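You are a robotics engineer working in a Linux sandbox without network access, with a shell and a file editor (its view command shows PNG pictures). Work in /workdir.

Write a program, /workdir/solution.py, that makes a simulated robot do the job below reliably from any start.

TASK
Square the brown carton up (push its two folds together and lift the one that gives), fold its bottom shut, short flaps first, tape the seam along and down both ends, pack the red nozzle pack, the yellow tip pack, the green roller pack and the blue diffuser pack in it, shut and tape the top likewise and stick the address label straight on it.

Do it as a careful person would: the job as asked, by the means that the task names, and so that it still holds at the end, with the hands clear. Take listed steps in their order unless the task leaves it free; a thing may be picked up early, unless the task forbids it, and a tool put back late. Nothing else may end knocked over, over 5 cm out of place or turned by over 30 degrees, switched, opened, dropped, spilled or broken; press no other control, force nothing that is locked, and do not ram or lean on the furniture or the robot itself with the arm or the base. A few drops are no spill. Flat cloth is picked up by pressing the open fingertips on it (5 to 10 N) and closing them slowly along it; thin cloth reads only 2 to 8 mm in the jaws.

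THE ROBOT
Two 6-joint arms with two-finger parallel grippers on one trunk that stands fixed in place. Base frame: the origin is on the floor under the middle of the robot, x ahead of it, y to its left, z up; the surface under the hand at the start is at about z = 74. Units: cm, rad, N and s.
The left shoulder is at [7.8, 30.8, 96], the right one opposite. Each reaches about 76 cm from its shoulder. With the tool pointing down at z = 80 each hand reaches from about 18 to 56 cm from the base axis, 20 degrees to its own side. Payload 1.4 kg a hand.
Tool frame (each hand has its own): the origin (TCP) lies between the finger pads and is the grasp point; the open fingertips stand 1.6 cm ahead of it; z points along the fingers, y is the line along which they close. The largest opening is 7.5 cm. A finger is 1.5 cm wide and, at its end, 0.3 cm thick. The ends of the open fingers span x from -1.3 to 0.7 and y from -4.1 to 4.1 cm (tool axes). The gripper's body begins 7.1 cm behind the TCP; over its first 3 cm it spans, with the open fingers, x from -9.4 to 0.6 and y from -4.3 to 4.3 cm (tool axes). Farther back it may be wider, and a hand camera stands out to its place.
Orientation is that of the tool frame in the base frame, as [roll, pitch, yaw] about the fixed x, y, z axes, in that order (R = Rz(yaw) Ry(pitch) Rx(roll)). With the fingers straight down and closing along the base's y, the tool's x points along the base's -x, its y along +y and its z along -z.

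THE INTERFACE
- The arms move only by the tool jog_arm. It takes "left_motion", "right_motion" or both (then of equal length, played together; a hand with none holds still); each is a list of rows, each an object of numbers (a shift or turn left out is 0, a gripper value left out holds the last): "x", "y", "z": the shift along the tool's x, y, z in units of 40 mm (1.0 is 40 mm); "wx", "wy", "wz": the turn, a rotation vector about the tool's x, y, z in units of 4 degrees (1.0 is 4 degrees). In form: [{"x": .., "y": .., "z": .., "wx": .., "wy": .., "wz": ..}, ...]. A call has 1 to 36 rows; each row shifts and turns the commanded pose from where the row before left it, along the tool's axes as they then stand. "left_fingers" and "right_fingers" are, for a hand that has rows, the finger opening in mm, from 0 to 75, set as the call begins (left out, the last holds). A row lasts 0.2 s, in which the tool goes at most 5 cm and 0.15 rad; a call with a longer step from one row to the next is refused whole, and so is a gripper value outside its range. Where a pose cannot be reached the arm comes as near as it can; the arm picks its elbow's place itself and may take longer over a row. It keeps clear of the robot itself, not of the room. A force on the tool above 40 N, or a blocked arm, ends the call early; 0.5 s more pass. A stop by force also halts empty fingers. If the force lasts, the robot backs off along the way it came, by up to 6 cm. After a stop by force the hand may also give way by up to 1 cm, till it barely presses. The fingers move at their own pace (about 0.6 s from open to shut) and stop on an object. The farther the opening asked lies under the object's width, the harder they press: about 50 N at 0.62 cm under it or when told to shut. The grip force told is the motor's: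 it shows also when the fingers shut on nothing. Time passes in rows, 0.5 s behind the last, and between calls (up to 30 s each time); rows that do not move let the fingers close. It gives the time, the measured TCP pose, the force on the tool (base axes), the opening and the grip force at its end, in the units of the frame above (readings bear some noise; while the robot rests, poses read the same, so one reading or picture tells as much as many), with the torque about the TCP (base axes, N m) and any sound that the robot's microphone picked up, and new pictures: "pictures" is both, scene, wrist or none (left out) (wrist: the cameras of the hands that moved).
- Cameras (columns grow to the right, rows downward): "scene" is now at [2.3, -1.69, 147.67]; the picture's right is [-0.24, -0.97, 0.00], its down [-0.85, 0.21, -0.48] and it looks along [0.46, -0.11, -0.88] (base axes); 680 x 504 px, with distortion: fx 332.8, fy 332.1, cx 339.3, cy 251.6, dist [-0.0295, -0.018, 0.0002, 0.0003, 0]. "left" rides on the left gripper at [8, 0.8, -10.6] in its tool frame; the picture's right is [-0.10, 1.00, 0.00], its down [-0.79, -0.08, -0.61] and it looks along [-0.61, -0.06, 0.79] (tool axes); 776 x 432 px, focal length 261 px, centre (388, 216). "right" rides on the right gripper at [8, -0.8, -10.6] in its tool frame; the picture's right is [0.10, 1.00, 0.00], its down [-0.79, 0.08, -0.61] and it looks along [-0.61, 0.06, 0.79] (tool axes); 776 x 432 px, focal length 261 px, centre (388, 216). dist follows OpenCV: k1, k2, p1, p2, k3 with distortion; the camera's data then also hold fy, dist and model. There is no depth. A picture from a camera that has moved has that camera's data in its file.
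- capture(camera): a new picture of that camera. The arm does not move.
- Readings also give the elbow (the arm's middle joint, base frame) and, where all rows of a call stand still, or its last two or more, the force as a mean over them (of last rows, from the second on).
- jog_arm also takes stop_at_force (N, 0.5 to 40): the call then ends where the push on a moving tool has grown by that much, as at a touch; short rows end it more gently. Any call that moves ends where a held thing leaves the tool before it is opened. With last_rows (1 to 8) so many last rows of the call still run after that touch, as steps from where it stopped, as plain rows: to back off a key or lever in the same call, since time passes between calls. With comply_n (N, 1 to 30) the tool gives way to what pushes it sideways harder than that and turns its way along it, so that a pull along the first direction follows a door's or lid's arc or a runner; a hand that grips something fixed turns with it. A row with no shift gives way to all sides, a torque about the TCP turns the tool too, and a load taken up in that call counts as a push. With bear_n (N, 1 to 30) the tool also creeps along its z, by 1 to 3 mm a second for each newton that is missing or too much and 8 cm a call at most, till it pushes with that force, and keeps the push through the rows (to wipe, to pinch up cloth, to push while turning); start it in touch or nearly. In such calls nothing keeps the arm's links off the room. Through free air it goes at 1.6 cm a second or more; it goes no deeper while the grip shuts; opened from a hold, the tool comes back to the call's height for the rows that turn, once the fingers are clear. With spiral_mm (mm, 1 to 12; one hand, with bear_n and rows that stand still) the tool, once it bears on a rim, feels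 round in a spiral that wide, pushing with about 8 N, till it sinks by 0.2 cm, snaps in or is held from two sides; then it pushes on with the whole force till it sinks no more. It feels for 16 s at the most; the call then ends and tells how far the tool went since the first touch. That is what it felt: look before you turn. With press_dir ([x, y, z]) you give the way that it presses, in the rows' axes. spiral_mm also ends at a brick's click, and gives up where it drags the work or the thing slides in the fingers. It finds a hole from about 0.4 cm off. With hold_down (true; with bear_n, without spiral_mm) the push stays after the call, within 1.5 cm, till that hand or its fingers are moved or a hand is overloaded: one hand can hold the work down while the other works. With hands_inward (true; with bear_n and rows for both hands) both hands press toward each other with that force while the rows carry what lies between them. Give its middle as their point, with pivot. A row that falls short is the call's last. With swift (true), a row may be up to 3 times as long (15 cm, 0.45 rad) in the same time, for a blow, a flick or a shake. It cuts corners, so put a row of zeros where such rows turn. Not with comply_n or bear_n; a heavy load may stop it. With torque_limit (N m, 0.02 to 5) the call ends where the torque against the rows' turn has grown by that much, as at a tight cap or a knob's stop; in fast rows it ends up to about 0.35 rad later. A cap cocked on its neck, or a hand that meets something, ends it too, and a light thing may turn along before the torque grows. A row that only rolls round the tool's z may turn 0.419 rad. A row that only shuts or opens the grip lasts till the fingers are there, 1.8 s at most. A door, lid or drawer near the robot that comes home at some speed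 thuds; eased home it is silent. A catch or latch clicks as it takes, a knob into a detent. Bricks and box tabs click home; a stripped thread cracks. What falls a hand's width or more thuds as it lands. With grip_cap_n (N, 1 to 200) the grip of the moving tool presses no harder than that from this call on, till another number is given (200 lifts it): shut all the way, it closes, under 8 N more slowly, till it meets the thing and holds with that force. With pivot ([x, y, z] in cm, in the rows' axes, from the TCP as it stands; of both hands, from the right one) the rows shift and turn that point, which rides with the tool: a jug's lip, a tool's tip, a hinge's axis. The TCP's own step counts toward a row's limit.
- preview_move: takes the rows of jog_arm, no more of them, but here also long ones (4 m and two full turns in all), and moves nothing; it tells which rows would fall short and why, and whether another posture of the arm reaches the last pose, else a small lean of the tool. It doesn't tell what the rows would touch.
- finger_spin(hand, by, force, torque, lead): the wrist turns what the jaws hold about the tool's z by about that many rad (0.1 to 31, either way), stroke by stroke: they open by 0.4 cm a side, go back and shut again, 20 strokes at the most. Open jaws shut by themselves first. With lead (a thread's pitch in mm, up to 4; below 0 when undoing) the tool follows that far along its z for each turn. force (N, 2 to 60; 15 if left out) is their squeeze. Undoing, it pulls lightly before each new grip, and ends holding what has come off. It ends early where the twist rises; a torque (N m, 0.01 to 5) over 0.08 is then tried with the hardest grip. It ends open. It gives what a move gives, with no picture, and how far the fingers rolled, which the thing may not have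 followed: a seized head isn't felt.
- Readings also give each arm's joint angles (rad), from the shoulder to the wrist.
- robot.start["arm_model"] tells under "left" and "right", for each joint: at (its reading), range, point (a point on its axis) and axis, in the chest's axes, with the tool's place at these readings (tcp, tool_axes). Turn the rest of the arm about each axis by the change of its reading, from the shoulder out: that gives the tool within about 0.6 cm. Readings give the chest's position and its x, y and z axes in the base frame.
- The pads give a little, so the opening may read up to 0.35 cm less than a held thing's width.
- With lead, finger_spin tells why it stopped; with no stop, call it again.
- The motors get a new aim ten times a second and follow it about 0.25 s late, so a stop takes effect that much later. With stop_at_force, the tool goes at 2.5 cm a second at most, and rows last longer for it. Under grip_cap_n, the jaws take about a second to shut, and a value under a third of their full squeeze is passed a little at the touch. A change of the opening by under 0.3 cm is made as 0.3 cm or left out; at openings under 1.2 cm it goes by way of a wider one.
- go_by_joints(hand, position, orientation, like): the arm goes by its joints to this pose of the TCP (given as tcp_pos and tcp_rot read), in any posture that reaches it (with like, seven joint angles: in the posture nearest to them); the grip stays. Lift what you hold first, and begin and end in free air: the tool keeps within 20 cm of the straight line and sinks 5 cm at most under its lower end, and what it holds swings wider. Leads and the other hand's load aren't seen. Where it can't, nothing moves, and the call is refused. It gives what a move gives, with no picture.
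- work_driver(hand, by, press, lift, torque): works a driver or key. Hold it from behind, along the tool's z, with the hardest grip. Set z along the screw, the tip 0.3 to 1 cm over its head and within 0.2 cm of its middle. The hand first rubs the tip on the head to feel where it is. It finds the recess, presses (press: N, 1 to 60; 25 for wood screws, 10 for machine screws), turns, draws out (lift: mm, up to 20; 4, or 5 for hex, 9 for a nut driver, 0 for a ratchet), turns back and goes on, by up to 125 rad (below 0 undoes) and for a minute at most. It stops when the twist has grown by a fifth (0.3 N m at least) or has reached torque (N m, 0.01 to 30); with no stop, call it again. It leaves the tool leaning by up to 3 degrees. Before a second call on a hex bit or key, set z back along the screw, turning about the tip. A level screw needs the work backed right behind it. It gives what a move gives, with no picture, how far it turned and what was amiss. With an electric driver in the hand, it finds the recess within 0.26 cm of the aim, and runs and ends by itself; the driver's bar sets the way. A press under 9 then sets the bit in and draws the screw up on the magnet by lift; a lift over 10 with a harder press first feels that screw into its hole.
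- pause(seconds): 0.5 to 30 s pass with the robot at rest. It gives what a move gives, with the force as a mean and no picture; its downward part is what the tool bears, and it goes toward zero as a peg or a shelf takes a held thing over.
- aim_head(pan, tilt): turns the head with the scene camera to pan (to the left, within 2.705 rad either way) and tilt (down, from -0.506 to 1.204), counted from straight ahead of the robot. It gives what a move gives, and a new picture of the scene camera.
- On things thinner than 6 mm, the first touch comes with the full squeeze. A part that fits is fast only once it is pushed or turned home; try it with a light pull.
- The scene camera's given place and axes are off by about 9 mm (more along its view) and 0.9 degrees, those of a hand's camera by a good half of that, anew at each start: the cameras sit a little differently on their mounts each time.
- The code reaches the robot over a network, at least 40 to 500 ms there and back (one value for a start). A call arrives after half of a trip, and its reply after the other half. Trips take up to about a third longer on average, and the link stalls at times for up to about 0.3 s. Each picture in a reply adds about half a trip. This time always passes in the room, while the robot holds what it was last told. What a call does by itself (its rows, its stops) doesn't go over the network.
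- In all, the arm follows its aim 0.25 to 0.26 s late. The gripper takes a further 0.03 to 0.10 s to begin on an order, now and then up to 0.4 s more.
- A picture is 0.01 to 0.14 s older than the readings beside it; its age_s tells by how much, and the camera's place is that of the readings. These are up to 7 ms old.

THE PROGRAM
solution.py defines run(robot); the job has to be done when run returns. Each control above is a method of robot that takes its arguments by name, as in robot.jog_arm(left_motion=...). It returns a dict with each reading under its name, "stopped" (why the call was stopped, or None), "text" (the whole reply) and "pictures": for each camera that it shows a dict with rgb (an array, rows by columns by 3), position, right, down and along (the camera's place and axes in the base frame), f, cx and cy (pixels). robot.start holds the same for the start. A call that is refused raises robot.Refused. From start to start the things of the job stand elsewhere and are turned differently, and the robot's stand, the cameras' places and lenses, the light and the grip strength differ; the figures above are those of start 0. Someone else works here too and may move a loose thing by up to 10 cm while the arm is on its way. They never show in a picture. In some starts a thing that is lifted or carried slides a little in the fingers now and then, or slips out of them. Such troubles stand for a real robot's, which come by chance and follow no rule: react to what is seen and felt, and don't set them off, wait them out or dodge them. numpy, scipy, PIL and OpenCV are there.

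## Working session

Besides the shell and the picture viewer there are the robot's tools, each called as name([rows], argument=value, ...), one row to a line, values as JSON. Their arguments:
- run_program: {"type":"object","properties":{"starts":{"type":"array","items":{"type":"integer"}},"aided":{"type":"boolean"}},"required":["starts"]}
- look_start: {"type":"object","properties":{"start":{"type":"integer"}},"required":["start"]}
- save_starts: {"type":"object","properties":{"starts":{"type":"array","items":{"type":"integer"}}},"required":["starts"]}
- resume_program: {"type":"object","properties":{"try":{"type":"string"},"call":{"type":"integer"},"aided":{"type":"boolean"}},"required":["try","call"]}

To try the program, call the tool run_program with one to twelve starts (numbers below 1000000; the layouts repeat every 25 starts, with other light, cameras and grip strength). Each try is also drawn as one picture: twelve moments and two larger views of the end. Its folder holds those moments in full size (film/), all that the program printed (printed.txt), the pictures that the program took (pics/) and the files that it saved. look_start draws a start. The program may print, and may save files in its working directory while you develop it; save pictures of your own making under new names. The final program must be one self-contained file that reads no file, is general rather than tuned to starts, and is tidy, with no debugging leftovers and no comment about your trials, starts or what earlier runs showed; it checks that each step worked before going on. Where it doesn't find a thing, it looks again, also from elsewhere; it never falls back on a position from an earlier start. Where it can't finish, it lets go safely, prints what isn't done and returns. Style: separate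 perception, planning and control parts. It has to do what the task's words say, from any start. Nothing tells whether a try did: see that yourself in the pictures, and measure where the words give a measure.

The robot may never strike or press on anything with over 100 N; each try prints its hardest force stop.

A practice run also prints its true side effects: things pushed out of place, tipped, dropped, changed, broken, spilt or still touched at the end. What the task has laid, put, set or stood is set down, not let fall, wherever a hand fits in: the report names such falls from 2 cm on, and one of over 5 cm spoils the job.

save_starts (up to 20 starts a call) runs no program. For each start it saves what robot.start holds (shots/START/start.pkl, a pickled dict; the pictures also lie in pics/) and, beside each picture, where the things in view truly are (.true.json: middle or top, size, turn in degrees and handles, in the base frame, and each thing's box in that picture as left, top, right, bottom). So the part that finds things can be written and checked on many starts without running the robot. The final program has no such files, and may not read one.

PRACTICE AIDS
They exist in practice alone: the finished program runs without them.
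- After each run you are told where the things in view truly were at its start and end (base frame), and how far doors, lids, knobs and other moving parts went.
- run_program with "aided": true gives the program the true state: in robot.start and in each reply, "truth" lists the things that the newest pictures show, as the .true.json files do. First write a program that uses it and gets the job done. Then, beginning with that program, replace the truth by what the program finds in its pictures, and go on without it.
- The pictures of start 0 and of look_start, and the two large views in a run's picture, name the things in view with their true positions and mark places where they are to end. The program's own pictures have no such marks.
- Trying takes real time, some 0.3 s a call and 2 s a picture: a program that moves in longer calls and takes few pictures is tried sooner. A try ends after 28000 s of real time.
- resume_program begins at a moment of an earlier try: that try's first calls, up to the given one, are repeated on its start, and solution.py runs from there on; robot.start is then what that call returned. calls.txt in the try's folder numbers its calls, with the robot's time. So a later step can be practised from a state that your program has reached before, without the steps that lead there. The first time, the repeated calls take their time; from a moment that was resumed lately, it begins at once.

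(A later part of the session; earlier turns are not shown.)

```bash
cd /workdir; ./mkdev.py; cat dev/wrap.py; cat src/d_control.py
```

```text
# ---------------------------------------------------------------- development wrapper
import pickle, sys, base64, traceback, time as _time
np.set_printoptions(precision=1, suppress=True, linewidth=200)
STOP_AFTER = None
RESUME = None
FORMS = {id(FLAT): ("FLAT",), id(LYING): ("LYING",)}
_KEEP = []
def _described(f):
    def g(*a):
        form = f(*a); _KEEP.append(form); FORMS[id(form)] = (f.__name__, a); return form
    return g
tube_form, standing_form, shut_form = _described(tube_form), _described(standing_form), _described(shut_form)
_trace = open("trace.txt", "w")
def note(*a):
    print(*a, file=_trace, flush=True)
def _chain():
    f, names = sys._getframe(2), []
    while f:
        n = f.f_code.co_name
        if n not in ("send", "<genexpr>", "<lambda>", "attempt", "run", "<module>", "call", "_attempt", "_w", "<listcomp>", "<dictcomp>") and "solution" in f.f_code.co_filename: names.append(n)
        f = f.f_back
    return "<".join(names[:4])
def _short(name):
    name = name.replace("brown carton", "C").replace("address ", "").replace("red tape ", "")
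    if "flap" in name: w = name.split(); return w[1][0] + w[2][0].upper()
    if "left wall" in name: return "th"
    if "pack" in name: return name.split()[0]
    return name
class Proxy:
    def __init__(s, robot):
        s.robot, s.start, s.Refused, s.n, s.T, s.log, s.pics, s.shown, s.cpu = robot, robot.start, robot.Refused, 0, {}, [], 0, {}, _time.process_time()
        s.arms = None; s.t = 0
    def __getattr__(s, name):
        def call(**k):
            cpu = _time.process_time() - s.cpu
            try: x = getattr(s.robot, name)(**k)
            except s.Refused as e:
                note("REFUSED", _chain(), e); raise
            s.cpu = _time.process_time()
            s.n += 1; s.t = x.get("time_s", s.t)
            line = "#%d %.0f %s%s" % (s.n, s.t, _chain(), " cpu%.0f" % cpu if cpu > 3 else "")
            if x.get("pictures"): s.pics += len(x["pictures"]); line += " PIC"
            for h in SIDES:
                if h + "_motion" in k:
                    line += " %s%s F%s g%.1f" % (h[0].upper(), np.array(x[h + "_tcp_pos"]), np.round(x[h + "_contact_force"]).astype(int), x[h + "_finger_gap"])
            if x.get("stopped"): line += " STOPPED " + str(x["stopped"])
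            if "out of reach" in x.get("text", ""): line += " SHORT"
            if x.get("heard"): line += " HEARD " + str(x["heard"])
            for t in x.get("truth") or []:
                key = _short(t["name"]); s.T[key] = t
                if "wall" in key or "inside" in key: continue
                v = np.array([t["now"] / 3.0]) if "now" in t else np.r_[np.array(t.get("centre", t.get("top"))) * 3, t.get("yaw", 0) / 2, t.get("tilt", 0) / 2]
                if key not in s.shown or np.abs(v - s.shown[key]).max() > 1:
                    s.shown[key] = v
                    line += " | %s=%s" % (key, "%.0f" % t["now"] if "now" in t else "%s,%.0f,t%.0f" % (np.array(t.get("centre", t.get("top"))), t.get("yaw", 0), t.get("tilt", 0)))
            note(re.sub(r"\[ +", "[", re.sub(r" +", " ", line)))
            s.log.append((s.n, name, _chain(), {k: v for k, v in x.items() if k != "pictures"}, s.arms and {h: tuple(a) for h, a in s.arms.aim.items()}))
            return x
        return call
def true_box(proxy):
    t = proxy.T["C"]; return np.array(t["centre"]), t["yaw"], t["tilt"]
def _frame(f): return "(%.1f,%.1f,%.0f)" % (f.p[0], f.p[1], yaw_of(f.R))
_expect = expect
def expect(c, t):
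    if not c: note("TROUBLE", t, "@", sys._getframe(1).f_code.co_name, "<", sys._getframe(2).f_code.co_name)
    return _expect(c, t)
def _logged(name):
    f = globals()[name]
    def _w(*a, **k):
        r = f(*a, **k)
        note("   ", name, k.get("name", a[1] if len(a) > 1 and isinstance(a[1], str) else ""), "%s misfit %.2f seen %.2f" % (_frame(r.values) + str(r.values.size) if isinstance(r.values, Pack) else r.values, r.misfit, r.seen) if isinstance(r, Fit) else r)
        return r
    globals()[name] = _w
for _n in ("find_carton", "find_flat_carton", "find_pack", "find_gun", "find_label", "find_pack_below", "find_roller", "taped_share", "find_stuck_label", "top_face", "find_roller_end", "shows_inside"):
    _logged(_n)
def _plain(x):
    if isinstance(x, Form): return ("@form", FORMS[id(x)])
    if isinstance(x, tuple) and hasattr(x, "_fields"): return ("@nt", type(x).__name__, [_plain(v) for v in x])
    if isinstance(x, np.ndarray): return ("@np", x.tolist(), x.shape)
    if isinstance(x, (list, tuple)): return ("@" + type(x).__name__, [_plain(v) for v in x])
    if isinstance(x, dict): return ("@dict", {k: _plain(v) for k, v in x.items()})
    if isinstance(x, np.generic): return x.item()
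    return x
def _full(x):
    if not isinstance(x, tuple): return x
    if x[0] == "@form": return globals()[x[1][0]](*x[1][1]) if len(x[1]) > 1 else globals()[x[1][0]]
    if x[0] == "@nt": return globals()[x[1]](*[_full(v) for v in x[2]])
    if x[0] == "@np": return np.array(x[1], float).reshape(x[2])
    if x[0] == "@dict": return {k: _full(v) for k, v in x[1].items()}
    return {"@list": list, "@tuple": tuple}[x[0]](_full(v) for v in x[1])
def _state(job):
    skip = ("arms", "eyes", "bench", "robot", "reply")
    return _plain({k: {a: b for a, b in vars(o).items() if a not in skip and not callable(b)} for k, o in (("job", job), ("arms", job.arms), ("eyes", job.eyes), ("bench", job.bench))})
def run(robot):
    proxy = Proxy(robot); job = Job(proxy); proxy.arms = job.arms
    steps, first, states = job.steps(), 0, {}
    if RESUME:
        first, proxy.n, state, reply = pickle.loads(base64.b64decode(RESUME))
        for k, o in (("job", job), ("arms", job.arms), ("eyes", job.eyes), ("bench", job.bench)): vars(o).update(_full(state)[k])
        job.arms.reply = reply
    result = "DONE"
    def keep(key, number):
        states[key] = (number, proxy.n, _state(job), {k: v for k, v in job.arms.reply.items() if k not in ("pictures", "truth")})
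        pickle.dump(states, open("states.pkl", "wb"))
    attempt = job.attempt
    def _attempt(step, *a, **k):
        keep("c%d" % proxy.n, -1); note("--- attempt", step.__name__, "at call", proxy.n); return attempt(step, *a, **k)
    job.attempt = _attempt; steps = job.steps(); job.keep = lambda: (keep("c%d" % proxy.n, -1), note("--- kept at call", proxy.n))
    if "experiment" in globals(): steps, first = [("experiment", lambda: experiment(job, proxy))], 0
    try:
        for number, (name, step) in list(enumerate(steps))[first:]:
            note("=== STEP", number, name, "at call", proxy.n)
            keep(number, number)
            if STOP_AFTER is not None and number > STOP_AFTER: result = "HALTED before " + name; break
            try: step()
            except Trouble as trouble:
                result = "FAILED %s: %s" % (name, trouble)
                with contextlib.suppress(Trouble): job.free_hands()
                break
            if name.startswith('finding'):
                b = job.bench
                note("    table", corners(b.table)[:, 0].min(), corners(b.table)[:, 1].max(), "leaflet", [l.centre for l in b.leaflet], "mount", job.eyes.mount * vec(10, 10, 10, 1000, 1000, 1000))
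    except Exception:
        result = "CRASH " + traceback.format_exc()
    note(result); _trace.close()
    pickle.dump(proxy.log, open("log.pkl", "wb"))
    troubles = [l.strip()[8:] for l in open("trace.txt") if l.startswith("TROUBLE")]
    print(result, "| %.0f s, %d calls, %d pics |" % (proxy.t, proxy.n, proxy.pics), troubles)


# =====================================================================================================================
# Control: moving the soft arms and the head, and the steps of the job.
# =====================================================================================================================

class Trouble(Exception):
    """A step did not work."""


def expect(condition, trouble):
    """Passes on what holds, and raises Trouble for what does not."""
    if not condition:
        raise Trouble(trouble)
    return condition


def together(steps):
    """A list of goals for some hands, as a list for each hand."""
    return {side: [step[side] for step in steps] for side in steps[0]}


class Arms:
    """Keeps the commanded pose of both hands and turns tool poses into the robot's rows."""

    def __init__(self, robot):
        self.robot = robot
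        self.reply = robot.start
        self.aim = {side: self.pose(side) for side in SIDES}
        self.load = {side: np.zeros((0, 4)) for side in SIDES}
        self.heard = ""

    def pose(self, side):
        turn = Rotation.from_euler("xyz", self.reply[side + "_tcp_rot"]).as_matrix()
        return Pose(np.array(self.reply[side + "_tcp_pos"], float), turn)

    def point(self, side, offset=TIP):
        return spot(self.pose(side), *offset)

    def opening(self, side):
        return float(self.reply[side + "_finger_gap"])

    def hand(self, side):
        return np.vstack([hand_balls(side, round(self.opening(side), 1)), self.load[side]])

    def lagging(self, side, goal):
        """The command for a goal close by, given how far the hand lags behind its command here."""
        now, aim = self.pose(side), self.aim[side]
        return Pose(goal.p + aim.p - now.p, aim.R @ now.R.T @ goal.R)

    def send(self, paths, fingers, options):
        """One call of the robot. Returns whether the hands were sent all the way."""
        call = dict(options)
        ways = {side: [self.aim[side]] + path for side, path in paths.items()}
        for side, way in ways.items():
            steps = [np.r_[a.R.T @ (b.p - a.p), np.degrees(turn_of(a.R.T @ b.R))] / 4.0 for a, b in zip(way, way[1:])]
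            call[side + "_motion"] = [dict(zip(("x", "y", "z", "wx", "wy", "wz"), map(float, step))) for step in steps]
        call.update({side + "_fingers": float(np.clip(10 * value, 0, 75)) for side, value in fingers.items()})
        try:
            self.reply = self.robot.jog_arm(**call)
        except self.robot.Refused as refusal:
            raise Trouble(f"a move was refused: {refusal}") from refusal
        self.heard += str(self.reply.get("heard") or "")
        short = re.search(r"out of reach.*?row (\d+).*?short by ([\d.]+) cm and ([\d.]+) rad", self.reply["text"])
        for side, way in ways.items():
            if self.reply["stopped"]:
                self.aim[side] = self.pose(side)
            elif short:
                a, b = way[int(short[1]) - 1], way[int(short[1])]
                missing = (float(short[2]) + 20 * float(short[3])) / (norm(b.p - a.p) + 20 * norm(turn_of(a.R.T @ b.R)) + 1e-6)
                self.aim[side] = between(b, a, min(missing, 1.0))
            else:
                self.aim[side] = way[-1]
        expect(not self.reply["stopped"], f"a move was stopped: {self.reply['stopped']}")
        return not short

    def move(self, goals, step=1.0, turn=3.5, fingers=None, wait=0, **options):
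        """Moves hands in step along straight lines through their goals, at most step cm and turn degrees a row."""
        goals = {side: goal if isinstance(goal, list) else [goal] for side, goal in goals.items()}
        at = {side: self.aim[side] for side in goals}
        paths = {side: [] for side in goals}
        for k in range(max(map(len, goals.values()))):
            to = {side: within_reach(side, goal[min(k, len(goal) - 1)]) for side, goal in goals.items()}
            count = 1 + int(max(max(norm(to[s].p - at[s].p) / step, angle_between(at[s].R, to[s].R) / turn) for s in to))
            for side in to:
                paths[side] += [between(at[side], to[side], (i + 1) / count) for i in range(count)]
            at = to
        paths = {side: path + path[-1:] * wait for side, path in paths.items()}
        return all(self.send({side: path[first:first + 36] for side, path in paths.items()}, fingers or {}, options)
                   for first in range(0, max(map(len, paths.values())), 36))

    def grip(self, side, opening, force=200.0):
        self.move({side: self.aim[side]}, fingers={side: opening}, wait=3, grip_cap_n=force)

    def let_go(self, side, opening):
        self.load[side] = np.zeros((0, 4))
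        self.grip(side, opening)

    def settle(self, goals, fingers=None, tolerance=0.3):
        """Takes out what the hands lag behind their goals, and sets the fingers meanwhile."""
        for _ in range(3):
            again = {}
            for side, goal in goals.items():
                now, aim = self.pose(side), self.aim[side]
                if norm(goal.p - now.p) > tolerance or side in (fingers or {}):
                    again[side] = Pose(aim.p + np.clip(goal.p - now.p, -1.5, 1.5), between(now, goal, 0.7).R @ now.R.T @ aim.R)
            if again:
                self.move(again, fingers=fingers, wait=1 if fingers else 0)
            fingers = None

    def travel(self, goals, blocks, keep=2.5, shut=True):
        """Brings hands to their goals by ways that keep clear of the blocks and of each other; empty hands shut."""
        goals = {side: goal for side, goal in goals.items() if not alike(goal, self.aim[side], 0.05, 0.2)}
        hands = {side: self.hand(side) for side in SIDES}
        ways = {}
        for order in itertools.permutations(goals):
            at, ways = dict(self.aim), {}
            for side in order:
                beside = arm_balls(other(side), at[other(side)], hands[other(side)])
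                ways[side], at[side] = plan_travel(side, at[side], goals[side], hands[side], blocks, beside, keep), goals[side]
            if all(ways.values()):
                break
        expect(all(ways.values()), "there is no free way for a hand")
        both = len(ways) == 2 and in_step(ways, hands)
        for part in [both] if both else [{side: way} for side, way in ways.items()]:
            fingers = {side: 0.0 for side in part if shut and not len(self.load[side]) and self.opening(side) > 0.2
                       and clearance(arm_balls(side, self.pose(side), hands[side]), blocks) > 0.5}
            expect(self.move(part, step=4.8, turn=8.2, fingers=fingers), "a hand fell short on its way")

    def pause(self, seconds):
        self.reply = self.robot.pause(seconds=seconds)


class Eyes:
    """Takes pictures and finds the things in them."""

    HEAD_POSES = ((0.0, 1.0), (-0.45, 0.95), (0.35, 1.0))

    def __init__(self, robot, arms):
        self.robot, self.arms = robot, arms
        self.mount, self.head = np.zeros(6), None

    def picture(self, head):
        if head == self.head:
            return self.robot.capture(camera="scene")["pictures"]["scene"]
        self.head = head
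        return self.robot.aim_head(pan=head[0], tilt=head[1])["pictures"]["scene"]

    def calibrate(self):
        heads = ((-0.75, 1.1), (0.0, 1.2), (0.75, 1.1), (0.0, 0.65), self.HEAD_POSES[0])
        self.mount = calibrate_head([self.picture(head) for head in heads][::-1])

    def scene(self, head=HEAD_POSES[0]):
        hiding = [arm_balls(side, self.arms.pose(side), hand_balls(side, round(self.arms.opening(side), 1))) for side in SIDES]
        return View(self.picture(head), self.mount, np.vstack(hiding))

    def hand(self, side):
        return View(self.robot.capture(camera=side)["pictures"][side])

    def find(self, finders):
        """The fits of those things that are found, each by its finder; for what is missed the head looks again, turned."""
        found = {}
        for head in self.HEAD_POSES:
            if len(found) < len(finders):
                view = self.scene(head)
                fits = {name: finder(view) for name, finder in finders.items() if name not in found}
                found.update({name: fit.values for name, fit in fits.items() if trusted(fit)})
        return found
```

run_program(starts=[0,2,3,5,7,8], aided=true)

```text
start 0: the program ran to its end; ended at 222 s after 93 calls; force stops 0; side effects: none; picture: runs/089_start0/film.png
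truly, at the start (base frame, cm): brown carton middle [43.6, -23.1, 74.2], turned -72.0 degrees; red nozzle pack middle [43.4, -3.7, 75.5], turned 99.0 degrees; brown carton inside top [39.4, -24.6, 81.8], turned -72.0 degrees; yellow tip pack middle [39.0, 8.3, 75.4], turned -92.0 degrees; green roller pack middle [61.9, 4.9, 75.6], turned 133.0 degrees; blue diffuser pack middle [54.4, 15.4, 75.5], turned 33.0 degrees; address label middle [73.7, -6.7, 81.5], turned -87.0 degrees; brown carton left bottom flap middle [34.4, -22.5, 74.8], turned to 0.0 degrees (shut 90.0, open 0.0); brown carton front bottom flap middle [35.2, -25.9, 74.2], turned to 0.0 degrees (shut 90.0, open 0.0); brown carton left wall middle [42.5, -19.8, 74.8], turned to 2.0 degrees (shut 90.0, open 0.0); brown carton back bottom flap middle [39.9, -40.2, 75.1], turned to 0.0 degrees (shut 90.0, open 0.0); brown carton left top flap middle [50.6, -17.1, 74.8], turned to 0.0 degrees (shut 90.0, open 0.0); brown carton front top flap middle [52.0, -20.4, 74.2], turned to 0.0 degrees (shut 90.0, open 0.0); brown carton back wall middle [48.3, -37.4, 75.1], turned to 178.0 degrees (shut 90.0, open 0.0); brown carton back top flap middle [56.7, -34.6, 75.1], turned to 0.0 degrees (shut 90.0, open 0.0)
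truly, at the end (base frame, cm): brown carton middle [29.4, -3.9, 86.6], turned -58.0 degrees; red nozzle pack middle [51.0, 27.2, 75.5], turned 91.0 degrees; brown carton inside top [35.9, 0.2, 91.1], turned -58.0 degrees; yellow tip pack middle [41.0, 27.2, 75.4], turned -89.0 degrees; green roller pack middle [61.4, 20.4, 75.6], turned -134.0 degrees; blue diffuser pack middle [64.1, 30.1, 75.5], turned 1.0 degrees; address label middle [73.7, -6.7, 81.5], turned -87.0 degrees; brown carton right bottom flap middle [42.8, -12.3, 95.1], turned to 0.0 degrees (shut 90.0, open 0.0); brown carton right wall middle [42.9, -12.3, 86.6], turned to 65.6 degrees (shut 90.0, open 0.0); brown carton left bottom flap middle [31.2, 6.7, 95.1], turned to -0.0 degrees (shut 90.0, open 0.0)
truly, parts that move: brown carton left bottom flap turns from 90 (shut) to 0 (open) degrees: 0 at the start, 0 to 0 on the way, -0 at the end; brown carton front bottom flap turns from 90 (shut) to 0 (open) degrees: 0 at the start, 0 to 0.1 on the way, 0.1 at the end; brown carton left wall turns from 90 (shut) to 0 (open) degrees: 2 at the start, 2 to 134.3 on the way, 65.6 at the end; brown carton back bottom flap turns from 90 (shut) to 0 (open) degrees: 0 at the start, 0 to 0 on the way, 0 at the end; brown carton left top flap turns from 90 (shut) to 0 (open) degrees: 0 at the start, 0 to 0 on the way, -0 at the end; brown carton front top flap turns from 90 (shut) to 0 (open) degrees: 0 at the start, 0 to 0.3 on the way, 0.3 at the end; brown carton back wall turns from 90 (shut) to 0 (open) degrees: 178 at the start, 45.7 to 178 on the way, 114.4 at the end; brown carton back top flap turns from 90 (shut) to 0 (open) degrees: 0 at the start, 0 to 6.8 on the way, 0.7 at the end
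FAILED folding its bottom shut: the carton is not seen as it should be | 222 s, 93 calls, 28 pics | ['the box cannot be shifted @ shift_box < pinch_short_flaps', 'the carton is not seen as it should be @ see_carton < attempt']

start 2: the program ran to its end; ended at 258 s after 128 calls; force stops 0; side effects: none; picture: runs/089_start2/film.png
truly, at the start (base frame, cm): brown carton middle [45.6, -16.2, 74.2], turned -69.0 degrees; red nozzle pack middle [37.4, 7.6, 75.5], turned -107.0 degrees; brown carton inside top [41.5, -17.8, 81.8], turned -69.0 degrees; yellow tip pack middle [46.6, 3.6, 75.4], turned 39.0 degrees; green roller pack middle [45.5, 16.4, 75.6], turned -167.0 degrees; blue diffuser pack middle [56.9, 10.3, 75.5], turned -8.0 degrees; address label middle [67.9, 3.1, 81.5], turned -77.0 degrees; brown carton left bottom flap middle [36.4, -16.0, 74.8], turned to 0.0 degrees (shut 90.0, open 0.0); brown carton front bottom flap middle [37.4, -19.4, 74.2], turned to 0.0 degrees (shut 90.0, open 0.0); brown carton left wall middle [44.3, -12.9, 74.8], turned to 2.0 degrees (shut 90.0, open 0.0); brown carton back bottom flap middle [42.8, -33.4, 75.1], turned to 0.0 degrees (shut 90.0, open 0.0); brown carton back wall middle [51.1, -30.1, 75.1], turned to 178.0 degrees (shut 90.0, open 0.0); brown carton left top flap middle [52.3, -9.8, 74.8], turned to 0.0 degrees (shut 90.0, open 0.0); brown carton front top flap middle [53.9, -13.0, 74.2], turned to 0.0 degrees (shut 90.0, open 0.0); brown carton back top flap middle [59.4, -26.9, 75.1], turned to 0.0 degrees (shut 90.0, open 0.0)
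truly, at the end (base frame, cm): brown carton middle [40.7, -2.3, 86.6], turned -65.0 degrees; red nozzle pack middle [41.2, 37.3, 75.5], turned -86.0 degrees; brown carton inside top [47.7, 0.9, 91.1], turned -65.0 degrees; yellow tip pack middle [47.6, 28.2, 75.4], turned -45.0 degrees; green roller pack middle [50.9, 38.3, 75.6], turned 93.0 degrees; blue diffuser pack middle [35.2, 28.1, 75.5], turned -42.0 degrees; address label middle [67.9, 3.1, 81.5], turned -77.0 degrees
truly, parts that move: brown carton left bottom flap turns from 90 (shut) to 0 (open) degrees: 0 at the start, 0 to 0 on the way, -0 at the end; brown carton front bottom flap turns from 90 (shut) to 0 (open) degrees: 0 at the start, 0 to 0.2 on the way, 0.2 at the end; brown carton left wall turns from 90 (shut) to 0 (open) degrees: 2 at the start, 2 to 133.3 on the way, 64.9 at the end; brown carton back bottom flap turns from 90 (shut) to 0 (open) degrees: 0 at the start, 0 to 0 on the way, 0 at the end; brown carton back wall turns from 90 (shut) to 0 (open) degrees: 178 at the start, 46.7 to 178 on the way, 115.1 at the end; brown carton left top flap turns from 90 (shut) to 0 (open) degrees: 0 at the start, -0.1 to 0 on the way, -0.1 at the end; brown carton front top flap turns from 90 (shut) to 0 (open) degrees: 0 at the start, 0 to 1.3 on the way, 1.3 at the end; brown carton back top flap turns from 90 (shut) to 0 (open) degrees: 0 at the start, 0 to 3.1 on the way, 1.3 at the end
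FAILED folding its bottom shut: the box cannot be shifted | 258 s, 128 calls, 48 pics | ['the box has not rolled @ roll_box < stand_bottom_up', 'the carton has moved @ approach < squeeze_along', 'the box cannot be shifted @ shift_box < pinch_short_flaps', 'the box cannot be shifted @ shift_box < pinch_short_flaps', 'the box cannot be shifted @ shift_box < pinch_short_flaps']

start 3: the program ran to its end; ended at 286 s after 128 calls; force stops 0; side effects: none; picture: runs/089_start3/film.png
truly, at the start (base frame, cm): brown carton middle [38.7, -19.5, 74.2], turned -80.0 degrees; red nozzle pack middle [55.0, -3.6, 75.5], turned 16.0 degrees; brown carton inside top [34.3, -20.3, 81.8], turned -80.0 degrees; yellow tip pack middle [34.5, -1.4, 75.4], turned 147.0 degrees; green roller pack middle [42.4, -2.2, 75.6], turned 8.0 degrees; blue diffuser pack middle [45.7, 17.2, 75.5], turned 76.0 degrees; address label middle [66.6, 5.0, 81.5], turned -67.0 degrees; brown carton left wall middle [38.0, -16.0, 74.8], turned to 2.0 degrees (shut 90.0, open 0.0); brown carton left bottom flap middle [29.7, -17.6, 74.8], turned to 0.0 degrees (shut 90.0, open 0.0); brown carton front bottom flap middle [29.9, -21.1, 74.2], turned to 0.0 degrees (shut 90.0, open 0.0); brown carton left top flap middle [46.4, -14.5, 74.8], turned to 0.0 degrees (shut 90.0, open 0.0); brown carton front top flap middle [47.4, -17.9, 74.2], turned to 0.0 degrees (shut 90.0, open 0.0); brown carton back wall middle [41.4, -34.2, 75.1], turned to 178.0 degrees (shut 90.0, open 0.0); brown carton back bottom flap middle [32.6, -35.8, 75.1], turned to 0.0 degrees (shut 90.0, open 0.0); brown carton back top flap middle [50.1, -32.6, 75.1], turned to 0.0 degrees (shut 90.0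, open 0.0)
truly, at the end (base frame, cm): brown carton middle [41.9, 1.9, 74.2], turned -84.0 degrees; red nozzle pack middle [33.5, 20.1, 75.5], turned -89.0 degrees; yellow tip pack middle [53.6, 27.6, 75.4], turned 90.0 degrees; green roller pack middle [63.2, 27.5, 75.6], turned 91.0 degrees; blue diffuser pack middle [41.6, 29.9, 75.5], turned 1.0 degrees; address label middle [66.6, 5.0, 81.5], turned -67.0 degrees; brown carton right bottom flap middle [35.0, -13.7, 80.9], turned to 1.2 degrees (shut 90.0, open 0.0)
truly, parts that move: brown carton left wall turns from 90 (shut) to 0 (open) degrees: 2 at the start, 2 to 135 on the way, 54.8 at the end; brown carton left bottom flap turns from 90 (shut) to 0 (open) degrees: 0 at the start, 0 to 0 on the way, 0 at the end; brown carton front bottom flap turns from 90 (shut) to 0 (open) degrees: 0 at the start, 0 to 0.5 on the way, 0.5 at the end; brown carton left top flap turns from 90 (shut) to 0 (open) degrees: 0 at the start, 0 to 0 on the way, 0 at the end; brown carton front top flap turns from 90 (shut) to 0 (open) degrees: 0 at the start, 0 to 4.6 on the way, 1 at the end; brown carton back wall turns from 90 (shut) to 0 (open) degrees: 178 at the start, 45 to 178 on the way, 125.3 at the end; brown carton back bottom flap turns from 90 (shut) to 0 (open) degrees: 0 at the start, 0 to 0.1 on the way, 0.1 at the end; brown carton back top flap turns from 90 (shut) to 0 (open) degrees: 0 at the start, 0 to 0 on the way, 0 at the end
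FAILED standing it bottom up: the box has not rolled | 286 s, 128 calls, 42 pics | ['the box has not rolled @ roll_box < stand_bottom_up', 'the carton has moved @ approach < squeeze_along', 'the box has not rolled @ roll_box < stand_bottom_up', 'the carton has moved @ approach < squeeze_along', 'the box has not rolled @ roll_box < stand_bottom_up', 'the carton has moved @ approach < squeeze_along', 'the box has not rolled @ roll_box < stand_bottom_up']

start 5: the program ran to its end; ended at 296 s after 141 calls; force stops 0; side effects: none; picture: runs/089_start5/film.png
truly, at the start (base frame, cm): brown carton middle [43.0, -13.4, 74.2], turned -96.0 degrees; red nozzle pack middle [39.0, 21.1, 75.5], turned -96.0 degrees; brown carton inside top [38.5, -13.0, 81.8], turned -96.0 degrees; yellow tip pack middle [34.0, 10.4, 75.4], turned -117.0 degrees; green roller pack middle [51.1, 8.7, 75.6], turned 92.0 degrees; blue diffuser pack middle [47.7, 25.8, 75.5], turned -115.0 degrees; address label middle [67.2, 13.6, 81.5], turned -99.0 degrees; brown carton left bottom flap middle [34.9, -9.1, 74.8], turned to 0.0 degrees (shut 90.0, open 0.0); brown carton front bottom flap middle [34.1, -12.5, 74.2], turned to 0.0 degrees (shut 90.0, open 0.0); brown carton left wall middle [43.3, -9.9, 74.8], turned to 2.0 degrees (shut 90.0, open 0.0); brown carton back bottom flap middle [32.7, -27.5, 75.1], turned to 0.0 degrees (shut 90.0, open 0.0); brown carton back wall middle [41.5, -28.3, 75.1], turned to 178.0 degrees (shut 90.0, open 0.0); brown carton left top flap middle [51.8, -10.7, 74.8], turned to 0.0 degrees (shut 90.0, open 0.0); brown carton front top flap middle [51.8, -14.3, 74.2], turned to 0.0 degrees (shut 90.0, open 0.0); brown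 carton back top flap middle [50.4, -29.2, 75.1], turned to 0.0 degrees (shut 90.0, open 0.0); red tape gun middle [56.8, -42.5, 76.9], turned 15.0 degrees
truly, at the end (base frame, cm): brown carton middle [45.2, -5.7, 86.6], turned -45.0 degrees; red nozzle pack middle [40.8, 37.7, 75.5], turned -85.0 degrees; brown carton inside top [50.6, -0.3, 91.1], turned -45.0 degrees; yellow tip pack middle [50.8, 38.1, 75.4], turned 95.0 degrees; green roller pack middle [58.3, 30.2, 75.6], turned 140.0 degrees; blue diffuser pack middle [47.7, 25.8, 75.5], turned -115.0 degrees; address label middle [67.2, 13.6, 81.5], turned -99.0 degrees
truly, parts that move: brown carton left bottom flap turns from 90 (shut) to 0 (open) degrees: 0 at the start, 0 to 0 on the way, -0 at the end; brown carton front bottom flap turns from 90 (shut) to 0 (open) degrees: 0 at the start, 0 to 1 on the way, 0.5 at the end; brown carton left wall turns from 90 (shut) to 0 (open) degrees: 2 at the start, 2 to 135 on the way, 69.2 at the end; brown carton back bottom flap turns from 90 (shut) to 0 (open) degrees: 0 at the start, 0 to 0.3 on the way, 0.3 at the end; brown carton back wall turns from 90 (shut) to 0 (open) degrees: 178 at the start, 45 to 178 on the way, 110.8 at the end; brown carton left top flap turns from 90 (shut) to 0 (open) degrees: 0 at the start, -1.1 to 1.1 on the way, -1 at the end; brown carton front top flap turns from 90 (shut) to 0 (open) degrees: 0 at the start, 0 to 5.6 on the way, 1.1 at the end; brown carton back top flap turns from 90 (shut) to 0 (open) degrees: 0 at the start, 0 to 5.4 on the way, 1.1 at the end
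FAILED folding its bottom shut: the box cannot be shifted | 296 s, 141 calls, 50 pics | ['the box has not rolled @ roll_box < stand_bottom_up', 'the box has not rolled @ roll_box < stand_bottom_up', 'the carton has moved @ approach < squeeze_along', 'the box cannot be shifted @ shift_box < pinch_short_flaps', 'the box cannot be shifted @ shift_box < pinch_short_flaps', 'the box cannot be shifted @ shift_box < pinch_short_flaps']

start 7: the program ran to its end; ended at 189 s after 80 calls; force stops 0; side effects: none; picture: runs/089_start7/film.png
truly, at the start (base frame, cm): brown carton middle [47.1, -26.2, 74.2], turned -11.0 degrees; red nozzle pack middle [39.2, -2.4, 75.5], turned -101.0 degrees; brown carton inside top [46.3, -30.6, 81.8], turned -11.0 degrees; yellow tip pack middle [36.7, 19.0, 75.4], turned 133.0 degrees; green roller pack middle [51.5, 20.7, 75.6], turned 102.0 degrees; blue diffuser pack middle [46.3, 9.3, 75.5], turned 16.0 degrees; address label middle [61.9, 1.8, 81.5], turned -108.0 degrees; brown carton left wall middle [43.6, -25.6, 74.8], turned to 2.0 degrees (shut 90.0, open 0.0); brown carton left top flap middle [45.2, -17.2, 74.8], turned to 0.0 degrees (shut 90.0, open 0.0); brown carton left bottom flap middle [42.1, -33.9, 74.8], turned to 0.0 degrees (shut 90.0, open 0.0); brown carton front top flap middle [48.7, -17.5, 74.2], turned to 0.0 degrees (shut 90.0, open 0.0); brown carton front bottom flap middle [45.5, -35.0, 74.2], turned to 0.0 degrees (shut 90.0, open 0.0); brown carton back wall middle [61.8, -29.0, 75.1], turned to 178.0 degrees (shut 90.0, open 0.0); brown carton back top flap middle [63.5, -20.2, 75.1], turned to 0.0 degrees (shut 90.0, open 0.0); brown carton back bottom flap middle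 [60.2, -37.7, 75.1], turned to 0.0 degrees (shut 90.0, open 0.0); brown carton right top flap middle [66.8, -21.3, 74.4], turned to -0.0 degrees (shut 90.0, open 0.0)
truly, at the end (base frame, cm): red nozzle pack middle [50.4, 30.2, 75.5], turned 1.0 degrees; yellow tip pack middle [41.2, 27.4, 75.4], turned 91.0 degrees; green roller pack middle [51.5, 20.7, 75.6], turned 102.0 degrees; blue diffuser pack middle [60.4, 28.3, 75.5], turned -44.0 degrees; address label middle [61.9, 1.8, 81.5], turned -108.0 degrees; brown carton right bottom flap middle [28.6, -20.1, 81.9], turned to -0.0 degrees (shut 90.0, open 0.0); brown carton back bottom flap middle [27.3, -8.8, 89.5], turned to 0.0 degrees (shut 90.0, open 0.0); brown carton right top flap middle [45.5, -18.7, 81.9], turned to 0.0 degrees (shut 90.0, open 0.0)
truly, parts that move: brown carton left wall turns from 90 (shut) to 0 (open) degrees: 2 at the start, 2 to 133.9 on the way, 90.8 at the end; brown carton left top flap turns from 90 (shut) to 0 (open) degrees: 0 at the start, 0 to 0 on the way, 0 at the end; brown carton left bottom flap turns from 90 (shut) to 0 (open) degrees: 0 at the start, 0 to 0 on the way, 0 at the end; brown carton front top flap turns from 90 (shut) to 0 (open) degrees: 0 at the start, 0 to 0.1 on the way, 0.1 at the end; brown carton front bottom flap turns from 90 (shut) to 0 (open) degrees: 0 at the start, 0 to 0.1 on the way, 0.1 at the end; brown carton back wall turns from 90 (shut) to 0 (open) degrees: 178 at the start, 46.1 to 178 on the way, 89.2 at the end; brown carton back top flap turns from 90 (shut) to 0 (open) degrees: 0 at the start, 0 to 0 on the way, 0 at the end; brown carton back bottom flap turns from 90 (shut) to 0 (open) degrees: 0 at the start, 0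 to 0 on the way, 0 at the end
FAILED standing it bottom up: the box cannot be shifted | 189 s, 80 calls, 29 pics | ['the box cannot be shifted @ shift_box < roll_box', 'the box cannot be shifted @ shift_box < roll_box', 'the box cannot be shifted @ shift_box < roll_box', 'the box cannot be shifted @ shift_box < roll_box']

start 8: the program ran to its end; ended at 218 s after 107 calls; force stops 0; side effects: none; picture: runs/089_start8/film.png
truly, at the start (base frame, cm): brown carton middle [54.3, -21.0, 74.2], turned -104.0 degrees; red nozzle pack middle [50.5, 2.1, 75.5], turned 72.0 degrees; brown carton inside top [50.0, -19.9, 81.8], turned -104.0 degrees; yellow tip pack middle [41.5, 15.3, 75.4], turned 116.0 degrees; green roller pack middle [66.7, 19.4, 75.6], turned 170.0 degrees; blue diffuser pack middle [40.7, 4.6, 75.5], turned -149.0 degrees; address label middle [70.0, -2.4, 81.5], turned -72.0 degrees; brown carton front bottom flap middle [45.7, -18.8, 74.2], turned to 0.0 degrees (shut 90.0, open 0.0); brown carton left bottom flap middle [47.0, -15.5, 74.8], turned to 0.0 degrees (shut 90.0, open 0.0); brown carton back bottom flap middle [42.0, -33.3, 75.1], turned to 0.0 degrees (shut 90.0, open 0.0); brown carton left wall middle [55.2, -17.6, 74.8], turned to 2.0 degrees (shut 90.0, open 0.0); brown carton back wall middle [50.6, -35.5, 75.1], turned to 178.0 degrees (shut 90.0, open 0.0); brown carton left top flap middle [63.4, -19.7, 74.8], turned to 0.0 degrees (shut 90.0, open 0.0); brown carton front top flap middle [62.9, -23.2, 74.2], turned to 0.0 degrees (shut 90.0, open 0.0); brown carton back top flap middle [59.2, -37.7, 75.1], turned to 0.0 degrees (shut 90.0, open 0.0)
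truly, at the end (base frame, cm): brown carton middle [30.9, -2.9, 86.6], turned -65.0 degrees; red nozzle pack middle [62.4, 32.7, 75.5], turned 180.0 degrees; brown carton inside top [37.9, 0.3, 91.1], turned -65.0 degrees; yellow tip pack middle [51.3, 31.5, 75.4], turned 90.0 degrees; green roller pack middle [66.7, 19.4, 75.6], turned 170.0 degrees; blue diffuser pack middle [39.7, 34.9, 75.5], turned -180.0 degrees; address label middle [70.0, -2.4, 81.5], turned -72.0 degrees; red tape gun middle [52.8, -58.6, 76.9], turned 11.0 degrees; brown carton right bottom flap middle [43.3, -12.8, 95.1], turned to 1.3 degrees (shut 90.0, open 0.0); brown carton right wall middle [43.3, -12.9, 86.6], turned to 65.4 degrees (shut 90.0, open 0.0); brown carton left bottom flap middle [33.9, 7.4, 95.1], turned to -0.0 degrees (shut 90.0, open 0.0)
truly, parts that move: brown carton front bottom flap turns from 90 (shut) to 0 (open) degrees: 0 at the start, 0 to 0.1 on the way, 0.1 at the end; brown carton left bottom flap turns from 90 (shut) to 0 (open) degrees: 0 at the start, 0 to 0 on the way, -0 at the end; brown carton back bottom flap turns from 90 (shut) to 0 (open) degrees: 0 at the start, 0 to 0 on the way, 0 at the end; brown carton left wall turns from 90 (shut) to 0 (open) degrees: 2 at the start, 2 to 135 on the way, 65.4 at the end; brown carton back wall turns from 90 (shut) to 0 (open) degrees: 178 at the start, 45 to 178 on the way, 114.6 at the end; brown carton left top flap turns from 90 (shut) to 0 (open) degrees: 0 at the start, 0 to 0 on the way, -0 at the end; brown carton front top flap turns from 90 (shut) to 0 (open) degrees: 0 at the start, 0 to 0.6 on the way, 0.6 at the end; brown carton back top flap turns from 90 (shut) to 0 (open) degrees: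 0 at the start, 0 to 1.6 on the way, 0.8 at the end
FAILED folding its bottom shut: the box cannot be shifted | 218 s, 107 calls, 38 pics | ['the yellow pack has moved @ see_pack_below < take_pack', 'the box cannot be shifted @ shift_box < pinch_short_flaps', 'the box cannot be shifted @ shift_box < pinch_short_flaps', 'the box cannot be shifted @ shift_box < pinch_short_flaps', 'the box cannot be shifted @ shift_box < pinch_short_flaps']
```

```bash
cd /workdir; for s in 0 3 7; do echo "== $s"; awk '/STEP 2/,0' runs/089_start$s/trace.txt | cut -c1-260 | head -32; done
```

```text
== 0
=== STEP 2 standing it bottom up at call 67
--- attempt stand_bottom_up at call 67
#68 173 picture<scene<find<see_carton PIC
    find_carton  [ 43.5 -10.    2.2  92. ] misfit 0.02 seen 0.96
#69 177 move<travel<approach<squeeze_along L[40.9 5.8 82.9] F[1 -1 0] g0.0 R[42.2 -25.7 82.9] F[0 0 1] g0.0
#70 178 move<settle<approach<squeeze_along L[41. 6. 82.8] F[0 0 0] g7.5 R[42.2 -25.6 83. ] F[-1 1 -1] g7.5
#71 178 picture<scene<find<see_carton PIC
    find_carton  [43.5 -9.9  2.  91.3] misfit 0.02 seen 0.96
#72 181 move<squeeze_along<roll_box<stand_bottom_up L[40.7 2.7 83. ] F[1 2 -2] g7.5 R[42. -22.5 82.8] F[3 -5 -3] g7.5
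#73 189 move<squeeze_along<roll_box<stand_bottom_up L[44. 9.3 89.5] F[-1 1 2] g7.5 R[44.4 -15.8 89.1] F[-3 -1 4] g7.5 | th=86 | bT=7
#74 190 move<squeeze_along<roll_box<stand_bottom_up L[43.9 9.5 88.7] F[-2 -1 1] g7.5 R[44.2 -15.7 88.8] F[-1 -1 0] g7.5 | bT=2
#75 192 move<squeeze_along<roll_box<stand_bottom_up L[43.9 12.7 88.2] F[-2 -2 0] g7.5 R[44. -18.8 88.5] F[-2 2 0] g7.5
#76 192 picture<scene<find<see_carton PIC | C=[32.5 -3.7 86.6],-79,t90
    find_carton  [40.3 -2.2 10.3  4.2 -6.9  2.1  0. ] misfit 0.03 seen 0.95
#77 192 picture<scene<roll_box<stand_bottom_up PIC
    top_face  open
=== STEP 3 folding its bottom shut at call 77
--- attempt fold_short_flaps at call 77
#78 198 move<travel<approach<squeeze_along L[37.2 13.3 86.1] F[1 1 0] g0.0 R[43.3 -17.9 86.3] F[0 1 0] g0.0
#79 199 move<settle<approach<squeeze_along L[37.3 13.4 86.2] F[0 0 -1] g7.5 R[43.1 -17.8 86.1] F[3 -3 -2] g7.5
#80 199 picture<scene<find<see_carton PIC
    find_carton  [40.2 -2.3 10.2  6.9 -4.7  1.4  3.2] misfit 0.04 seen 0.96
#81 202 move<squeeze_along<shift_box<pinch_short_flaps L[37.6 10. 86.7] F[0 1 -1] g7.5 R[42.4 -14.4 86.3] F[4 -4 -2] g7.5 | C=[31.2 -3.8 86.5],-73,t89 | th=83
#82 204 move<squeeze_along<shift_box<pinch_short_flaps L[43.4 8.3 86.9] F[-4 0 2] g7.5 R[43.5 -14.4 86.2] F[1 0 0] g7.5 | C=[29.4 -3.9 86.6],-58,t90 | th=66
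#83 206 move<squeeze_along<shift_box<pinch_short_flaps L[43.9 12.7 86.2] F[-1 -2 0] g7.5 R[43.9 -18.8 86.4] F[-2 2 1] g7.5
#84 206 picture<scene<find<see_carton PIC
    find_carton  [ 39.5  -1.9  21.1  -2.3   1.1  22.3 -18.6] misfit 0.11 seen 0.88
TROUBLE the box cannot be shifted @ shift_box < pinch_short_flaps
#85 209 move<free_hands<fold L[43.9 12.6 86.2] F[0 0 0] g7.5 R[44. -18.7 86.4] F[-1 0 -1] g7.5
#86 213 move<travel<park<free_hands L[20. 49.8 97.7] F[1 0 -1] g7.5 R[20.1 -49.9 98.1] F[-1 1 -2] g0.0
#87 213 picture<scene<find<see_things PIC
    find_gun  [ 64.  -64.5  34.7] misfit 0.04 seen 0.96
== 3
=== STEP 2 standing it bottom up at call 71
--- attempt stand_bottom_up at call 71
#72 189 picture<scene<find<see_carton PIC
    find_carton  [ 44.2 -11.   -1.5  92.2] misfit 0.02 seen 0.96
#73 193 move<travel<approach<squeeze_along L[42.8 5.1 82.9] F[1 -1 -2] g0.0 R[41.5 -26.5 82.9] F[0 -1 1] g0.0
#74 194 move<settle<approach<squeeze_along L[42.6 5.2 82.9] F[0 0 0] g7.5 R[42.1 -26.6 82.9] F[0 0 0] g7.5
#75 194 picture<scene<find<see_carton PIC
    find_carton  [ 44.2 -10.9  -1.3  92.1] misfit 0.01 seen 0.96
#76 197 move<squeeze_along<roll_box<stand_bottom_up L[42.8 2.6 83. ] F[-2 6 -2] g7.5 R[42. -24.1 83.2] F[1 -5 3] g7.5
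#77 205 move<squeeze_along<roll_box<stand_bottom_up L[43.9 9.8 88.4] F[2 1 0] g7.5 R[45.3 -16.2 92.6] F[-8 -2 14] g7.4 | th=76 | fT=5
#78 206 move<squeeze_along<roll_box<stand_bottom_up L[44. 10. 88.4] F[0 0 0] g7.5 R[45.3 -16.6 92.6] F[-6 -2 13] g7.4
#79 208 move<squeeze_along<roll_box<stand_bottom_up L[44. 12.7 88.2] F[3 1 -2] g7.5 R[44.2 -18.9 88.5] F[0 -1 0] g7.5 | th=51 | fT=1
#80 208 picture<scene<find<see_carton PIC | C=[42.6 2.9 75.8],-86,t9
    find_carton  [ 35.1  -2.   -6.6  -2.1 -22.  -24.6   9. ] misfit 0.05 seen 0.94
#81 208 picture<scene<roll_box<stand_bottom_up PIC
    top_face  plain
TROUBLE the box has not rolled @ roll_box < stand_bottom_up
#82 211 move<free_hands L[44. 12.6 88.1] F[-1 1 0] g7.5 R[44.2 -18.9 88.6] F[-4 2 1] g7.5
#83 216 move<travel<park<free_hands L[20.2 50. 98.1] F[0 0 0] g0.0 R[20. -50. 98.] F[2 -3 1] g7.5 | C=[42.6 3. 74.2],-86,t0
#84 216 picture<scene<find<see_things PIC
    find_gun  [ 58.6 -64.3  30.6] misfit 0.04 seen 0.96
    find_label  [66.4  5.1 22.5] misfit 0.08 seen 0.99
#85 216 picture<scene<find<see_things PIC
    find_pack red (33.5,20.2,91)(8.0, 5.4, 3.0) misfit 0.01 seen 0.92
    find_pack yellow (53.5,27.8,89)(6.2, 4.2, 2.8) misfit 0.02 seen 0.90
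    find_pack green (63.0,27.6,93)(4.6, 4.6, 3.2) misfit 0.07 seen 0.82
    find_pack blue (41.6,30.0,3)(7.2, 3.6, 3.0) misfit 0.03 seen 0.86
#86 216 picture<scene<find<see_carton PIC
    find_carton  [ 43.1  -7.6   1.6 113.9] misfit 0.07 seen 0.92
#87 216 picture<scene<find<see_carton PIC
    find_carton  [ 43.2  -7.6   2.4 117.4] misfit 0.08 seen 0.94
#88 224 move<travel<approach<squeeze_along L[40.5 11.9 82.8] F[-1 -1 3] g0.0 R[41.5 -20.4 82.3] F[0 2 -2] g0.0 | th=61
== 7
=== STEP 2 standing it bottom up at call 59
--- attempt stand_bottom_up at call 59
#60 162 picture<scene<find<see_carton PIC
    find_carton  [36.1 -8.1  4.9 90.4] misfit 0.02 seen 0.97
TROUBLE the box cannot be shifted @ shift_box < roll_box
#61 165 move<free_hands L[34.9 7.5 75.1] F[0 1 2] g0.0 R[37. -28.8 92.2] F[-1 1 0] g0.6
#62 171 move<travel<park<free_hands L[20.2 49.6 98. ] F[-1 -4 -2] g0.0 R[20.5 -50. 98.1] F[1 0 0] g0.0
#63 171 picture<scene<find<see_things PIC
    find_gun  [ 61.3 -64.7   1.5] misfit 0.03 seen 0.96
    find_label  [ 62.1   1.8 -17.2] misfit 0.07 seen 1.00
#64 171 picture<scene<find<see_things PIC
    find_pack red (50.7,30.2,2)(8.0, 5.4, 3.0) misfit 0.01 seen 0.92
    find_pack yellow (41.4,27.4,91)(6.2, 4.2, 2.8) misfit 0.03 seen 0.87
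    find_pack green (51.5,20.7,14)(4.6, 4.6, 3.2) misfit 0.08 seen 0.82
    find_pack blue (60.5,28.1,137)(7.2, 3.6, 3.0) misfit 0.05 seen 0.84
#65 171 picture<scene<find<see_carton PIC
    find_carton  [36.1 -8.1  4.8 90.4] misfit 0.02 seen 0.97
#66 171 picture<scene<find<see_carton PIC
    find_carton  [36.1 -8.2  4.8 90.4] misfit 0.02 seen 0.97
TROUBLE the box cannot be shifted @ shift_box < roll_box
#67 176 move<free_hands L[20.3 49.5 98. ] F[0 2 1] g0.0 R[20.7 -49.9 98.3] F[-2 1 -3] g0.0
#68 177 move<travel<park<free_hands L[20. 49.8 98.1] F[0 -1 0] g0.0 R[20.3 -50.1 98.3] F[1 -1 0] g0.0
#69 177 picture<scene<find<see_things PIC
    find_gun  [ 61.3 -64.7   1.5] misfit 0.03 seen 0.95
    find_label  [ 62.1   1.8 -17.9] misfit 0.07 seen 1.00
#70 177 picture<scene<find<see_things PIC
    find_pack red (50.6,30.2,2)(8.0, 5.4, 3.0) misfit 0.01 seen 0.92
    find_pack yellow (41.4,27.4,91)(6.2, 4.2, 2.8) misfit 0.03 seen 0.87
    find_pack green (51.6,20.7,14)(4.6, 4.6, 3.2) misfit 0.08 seen 0.81
    find_pack blue (60.5,28.1,138)(7.2, 3.6, 3.0) misfit 0.05 seen 0.83
#71 177 picture<scene<find<see_carton PIC
    find_carton  [36.1 -8.2  4.8 90.4] misfit 0.02 seen 0.97
```

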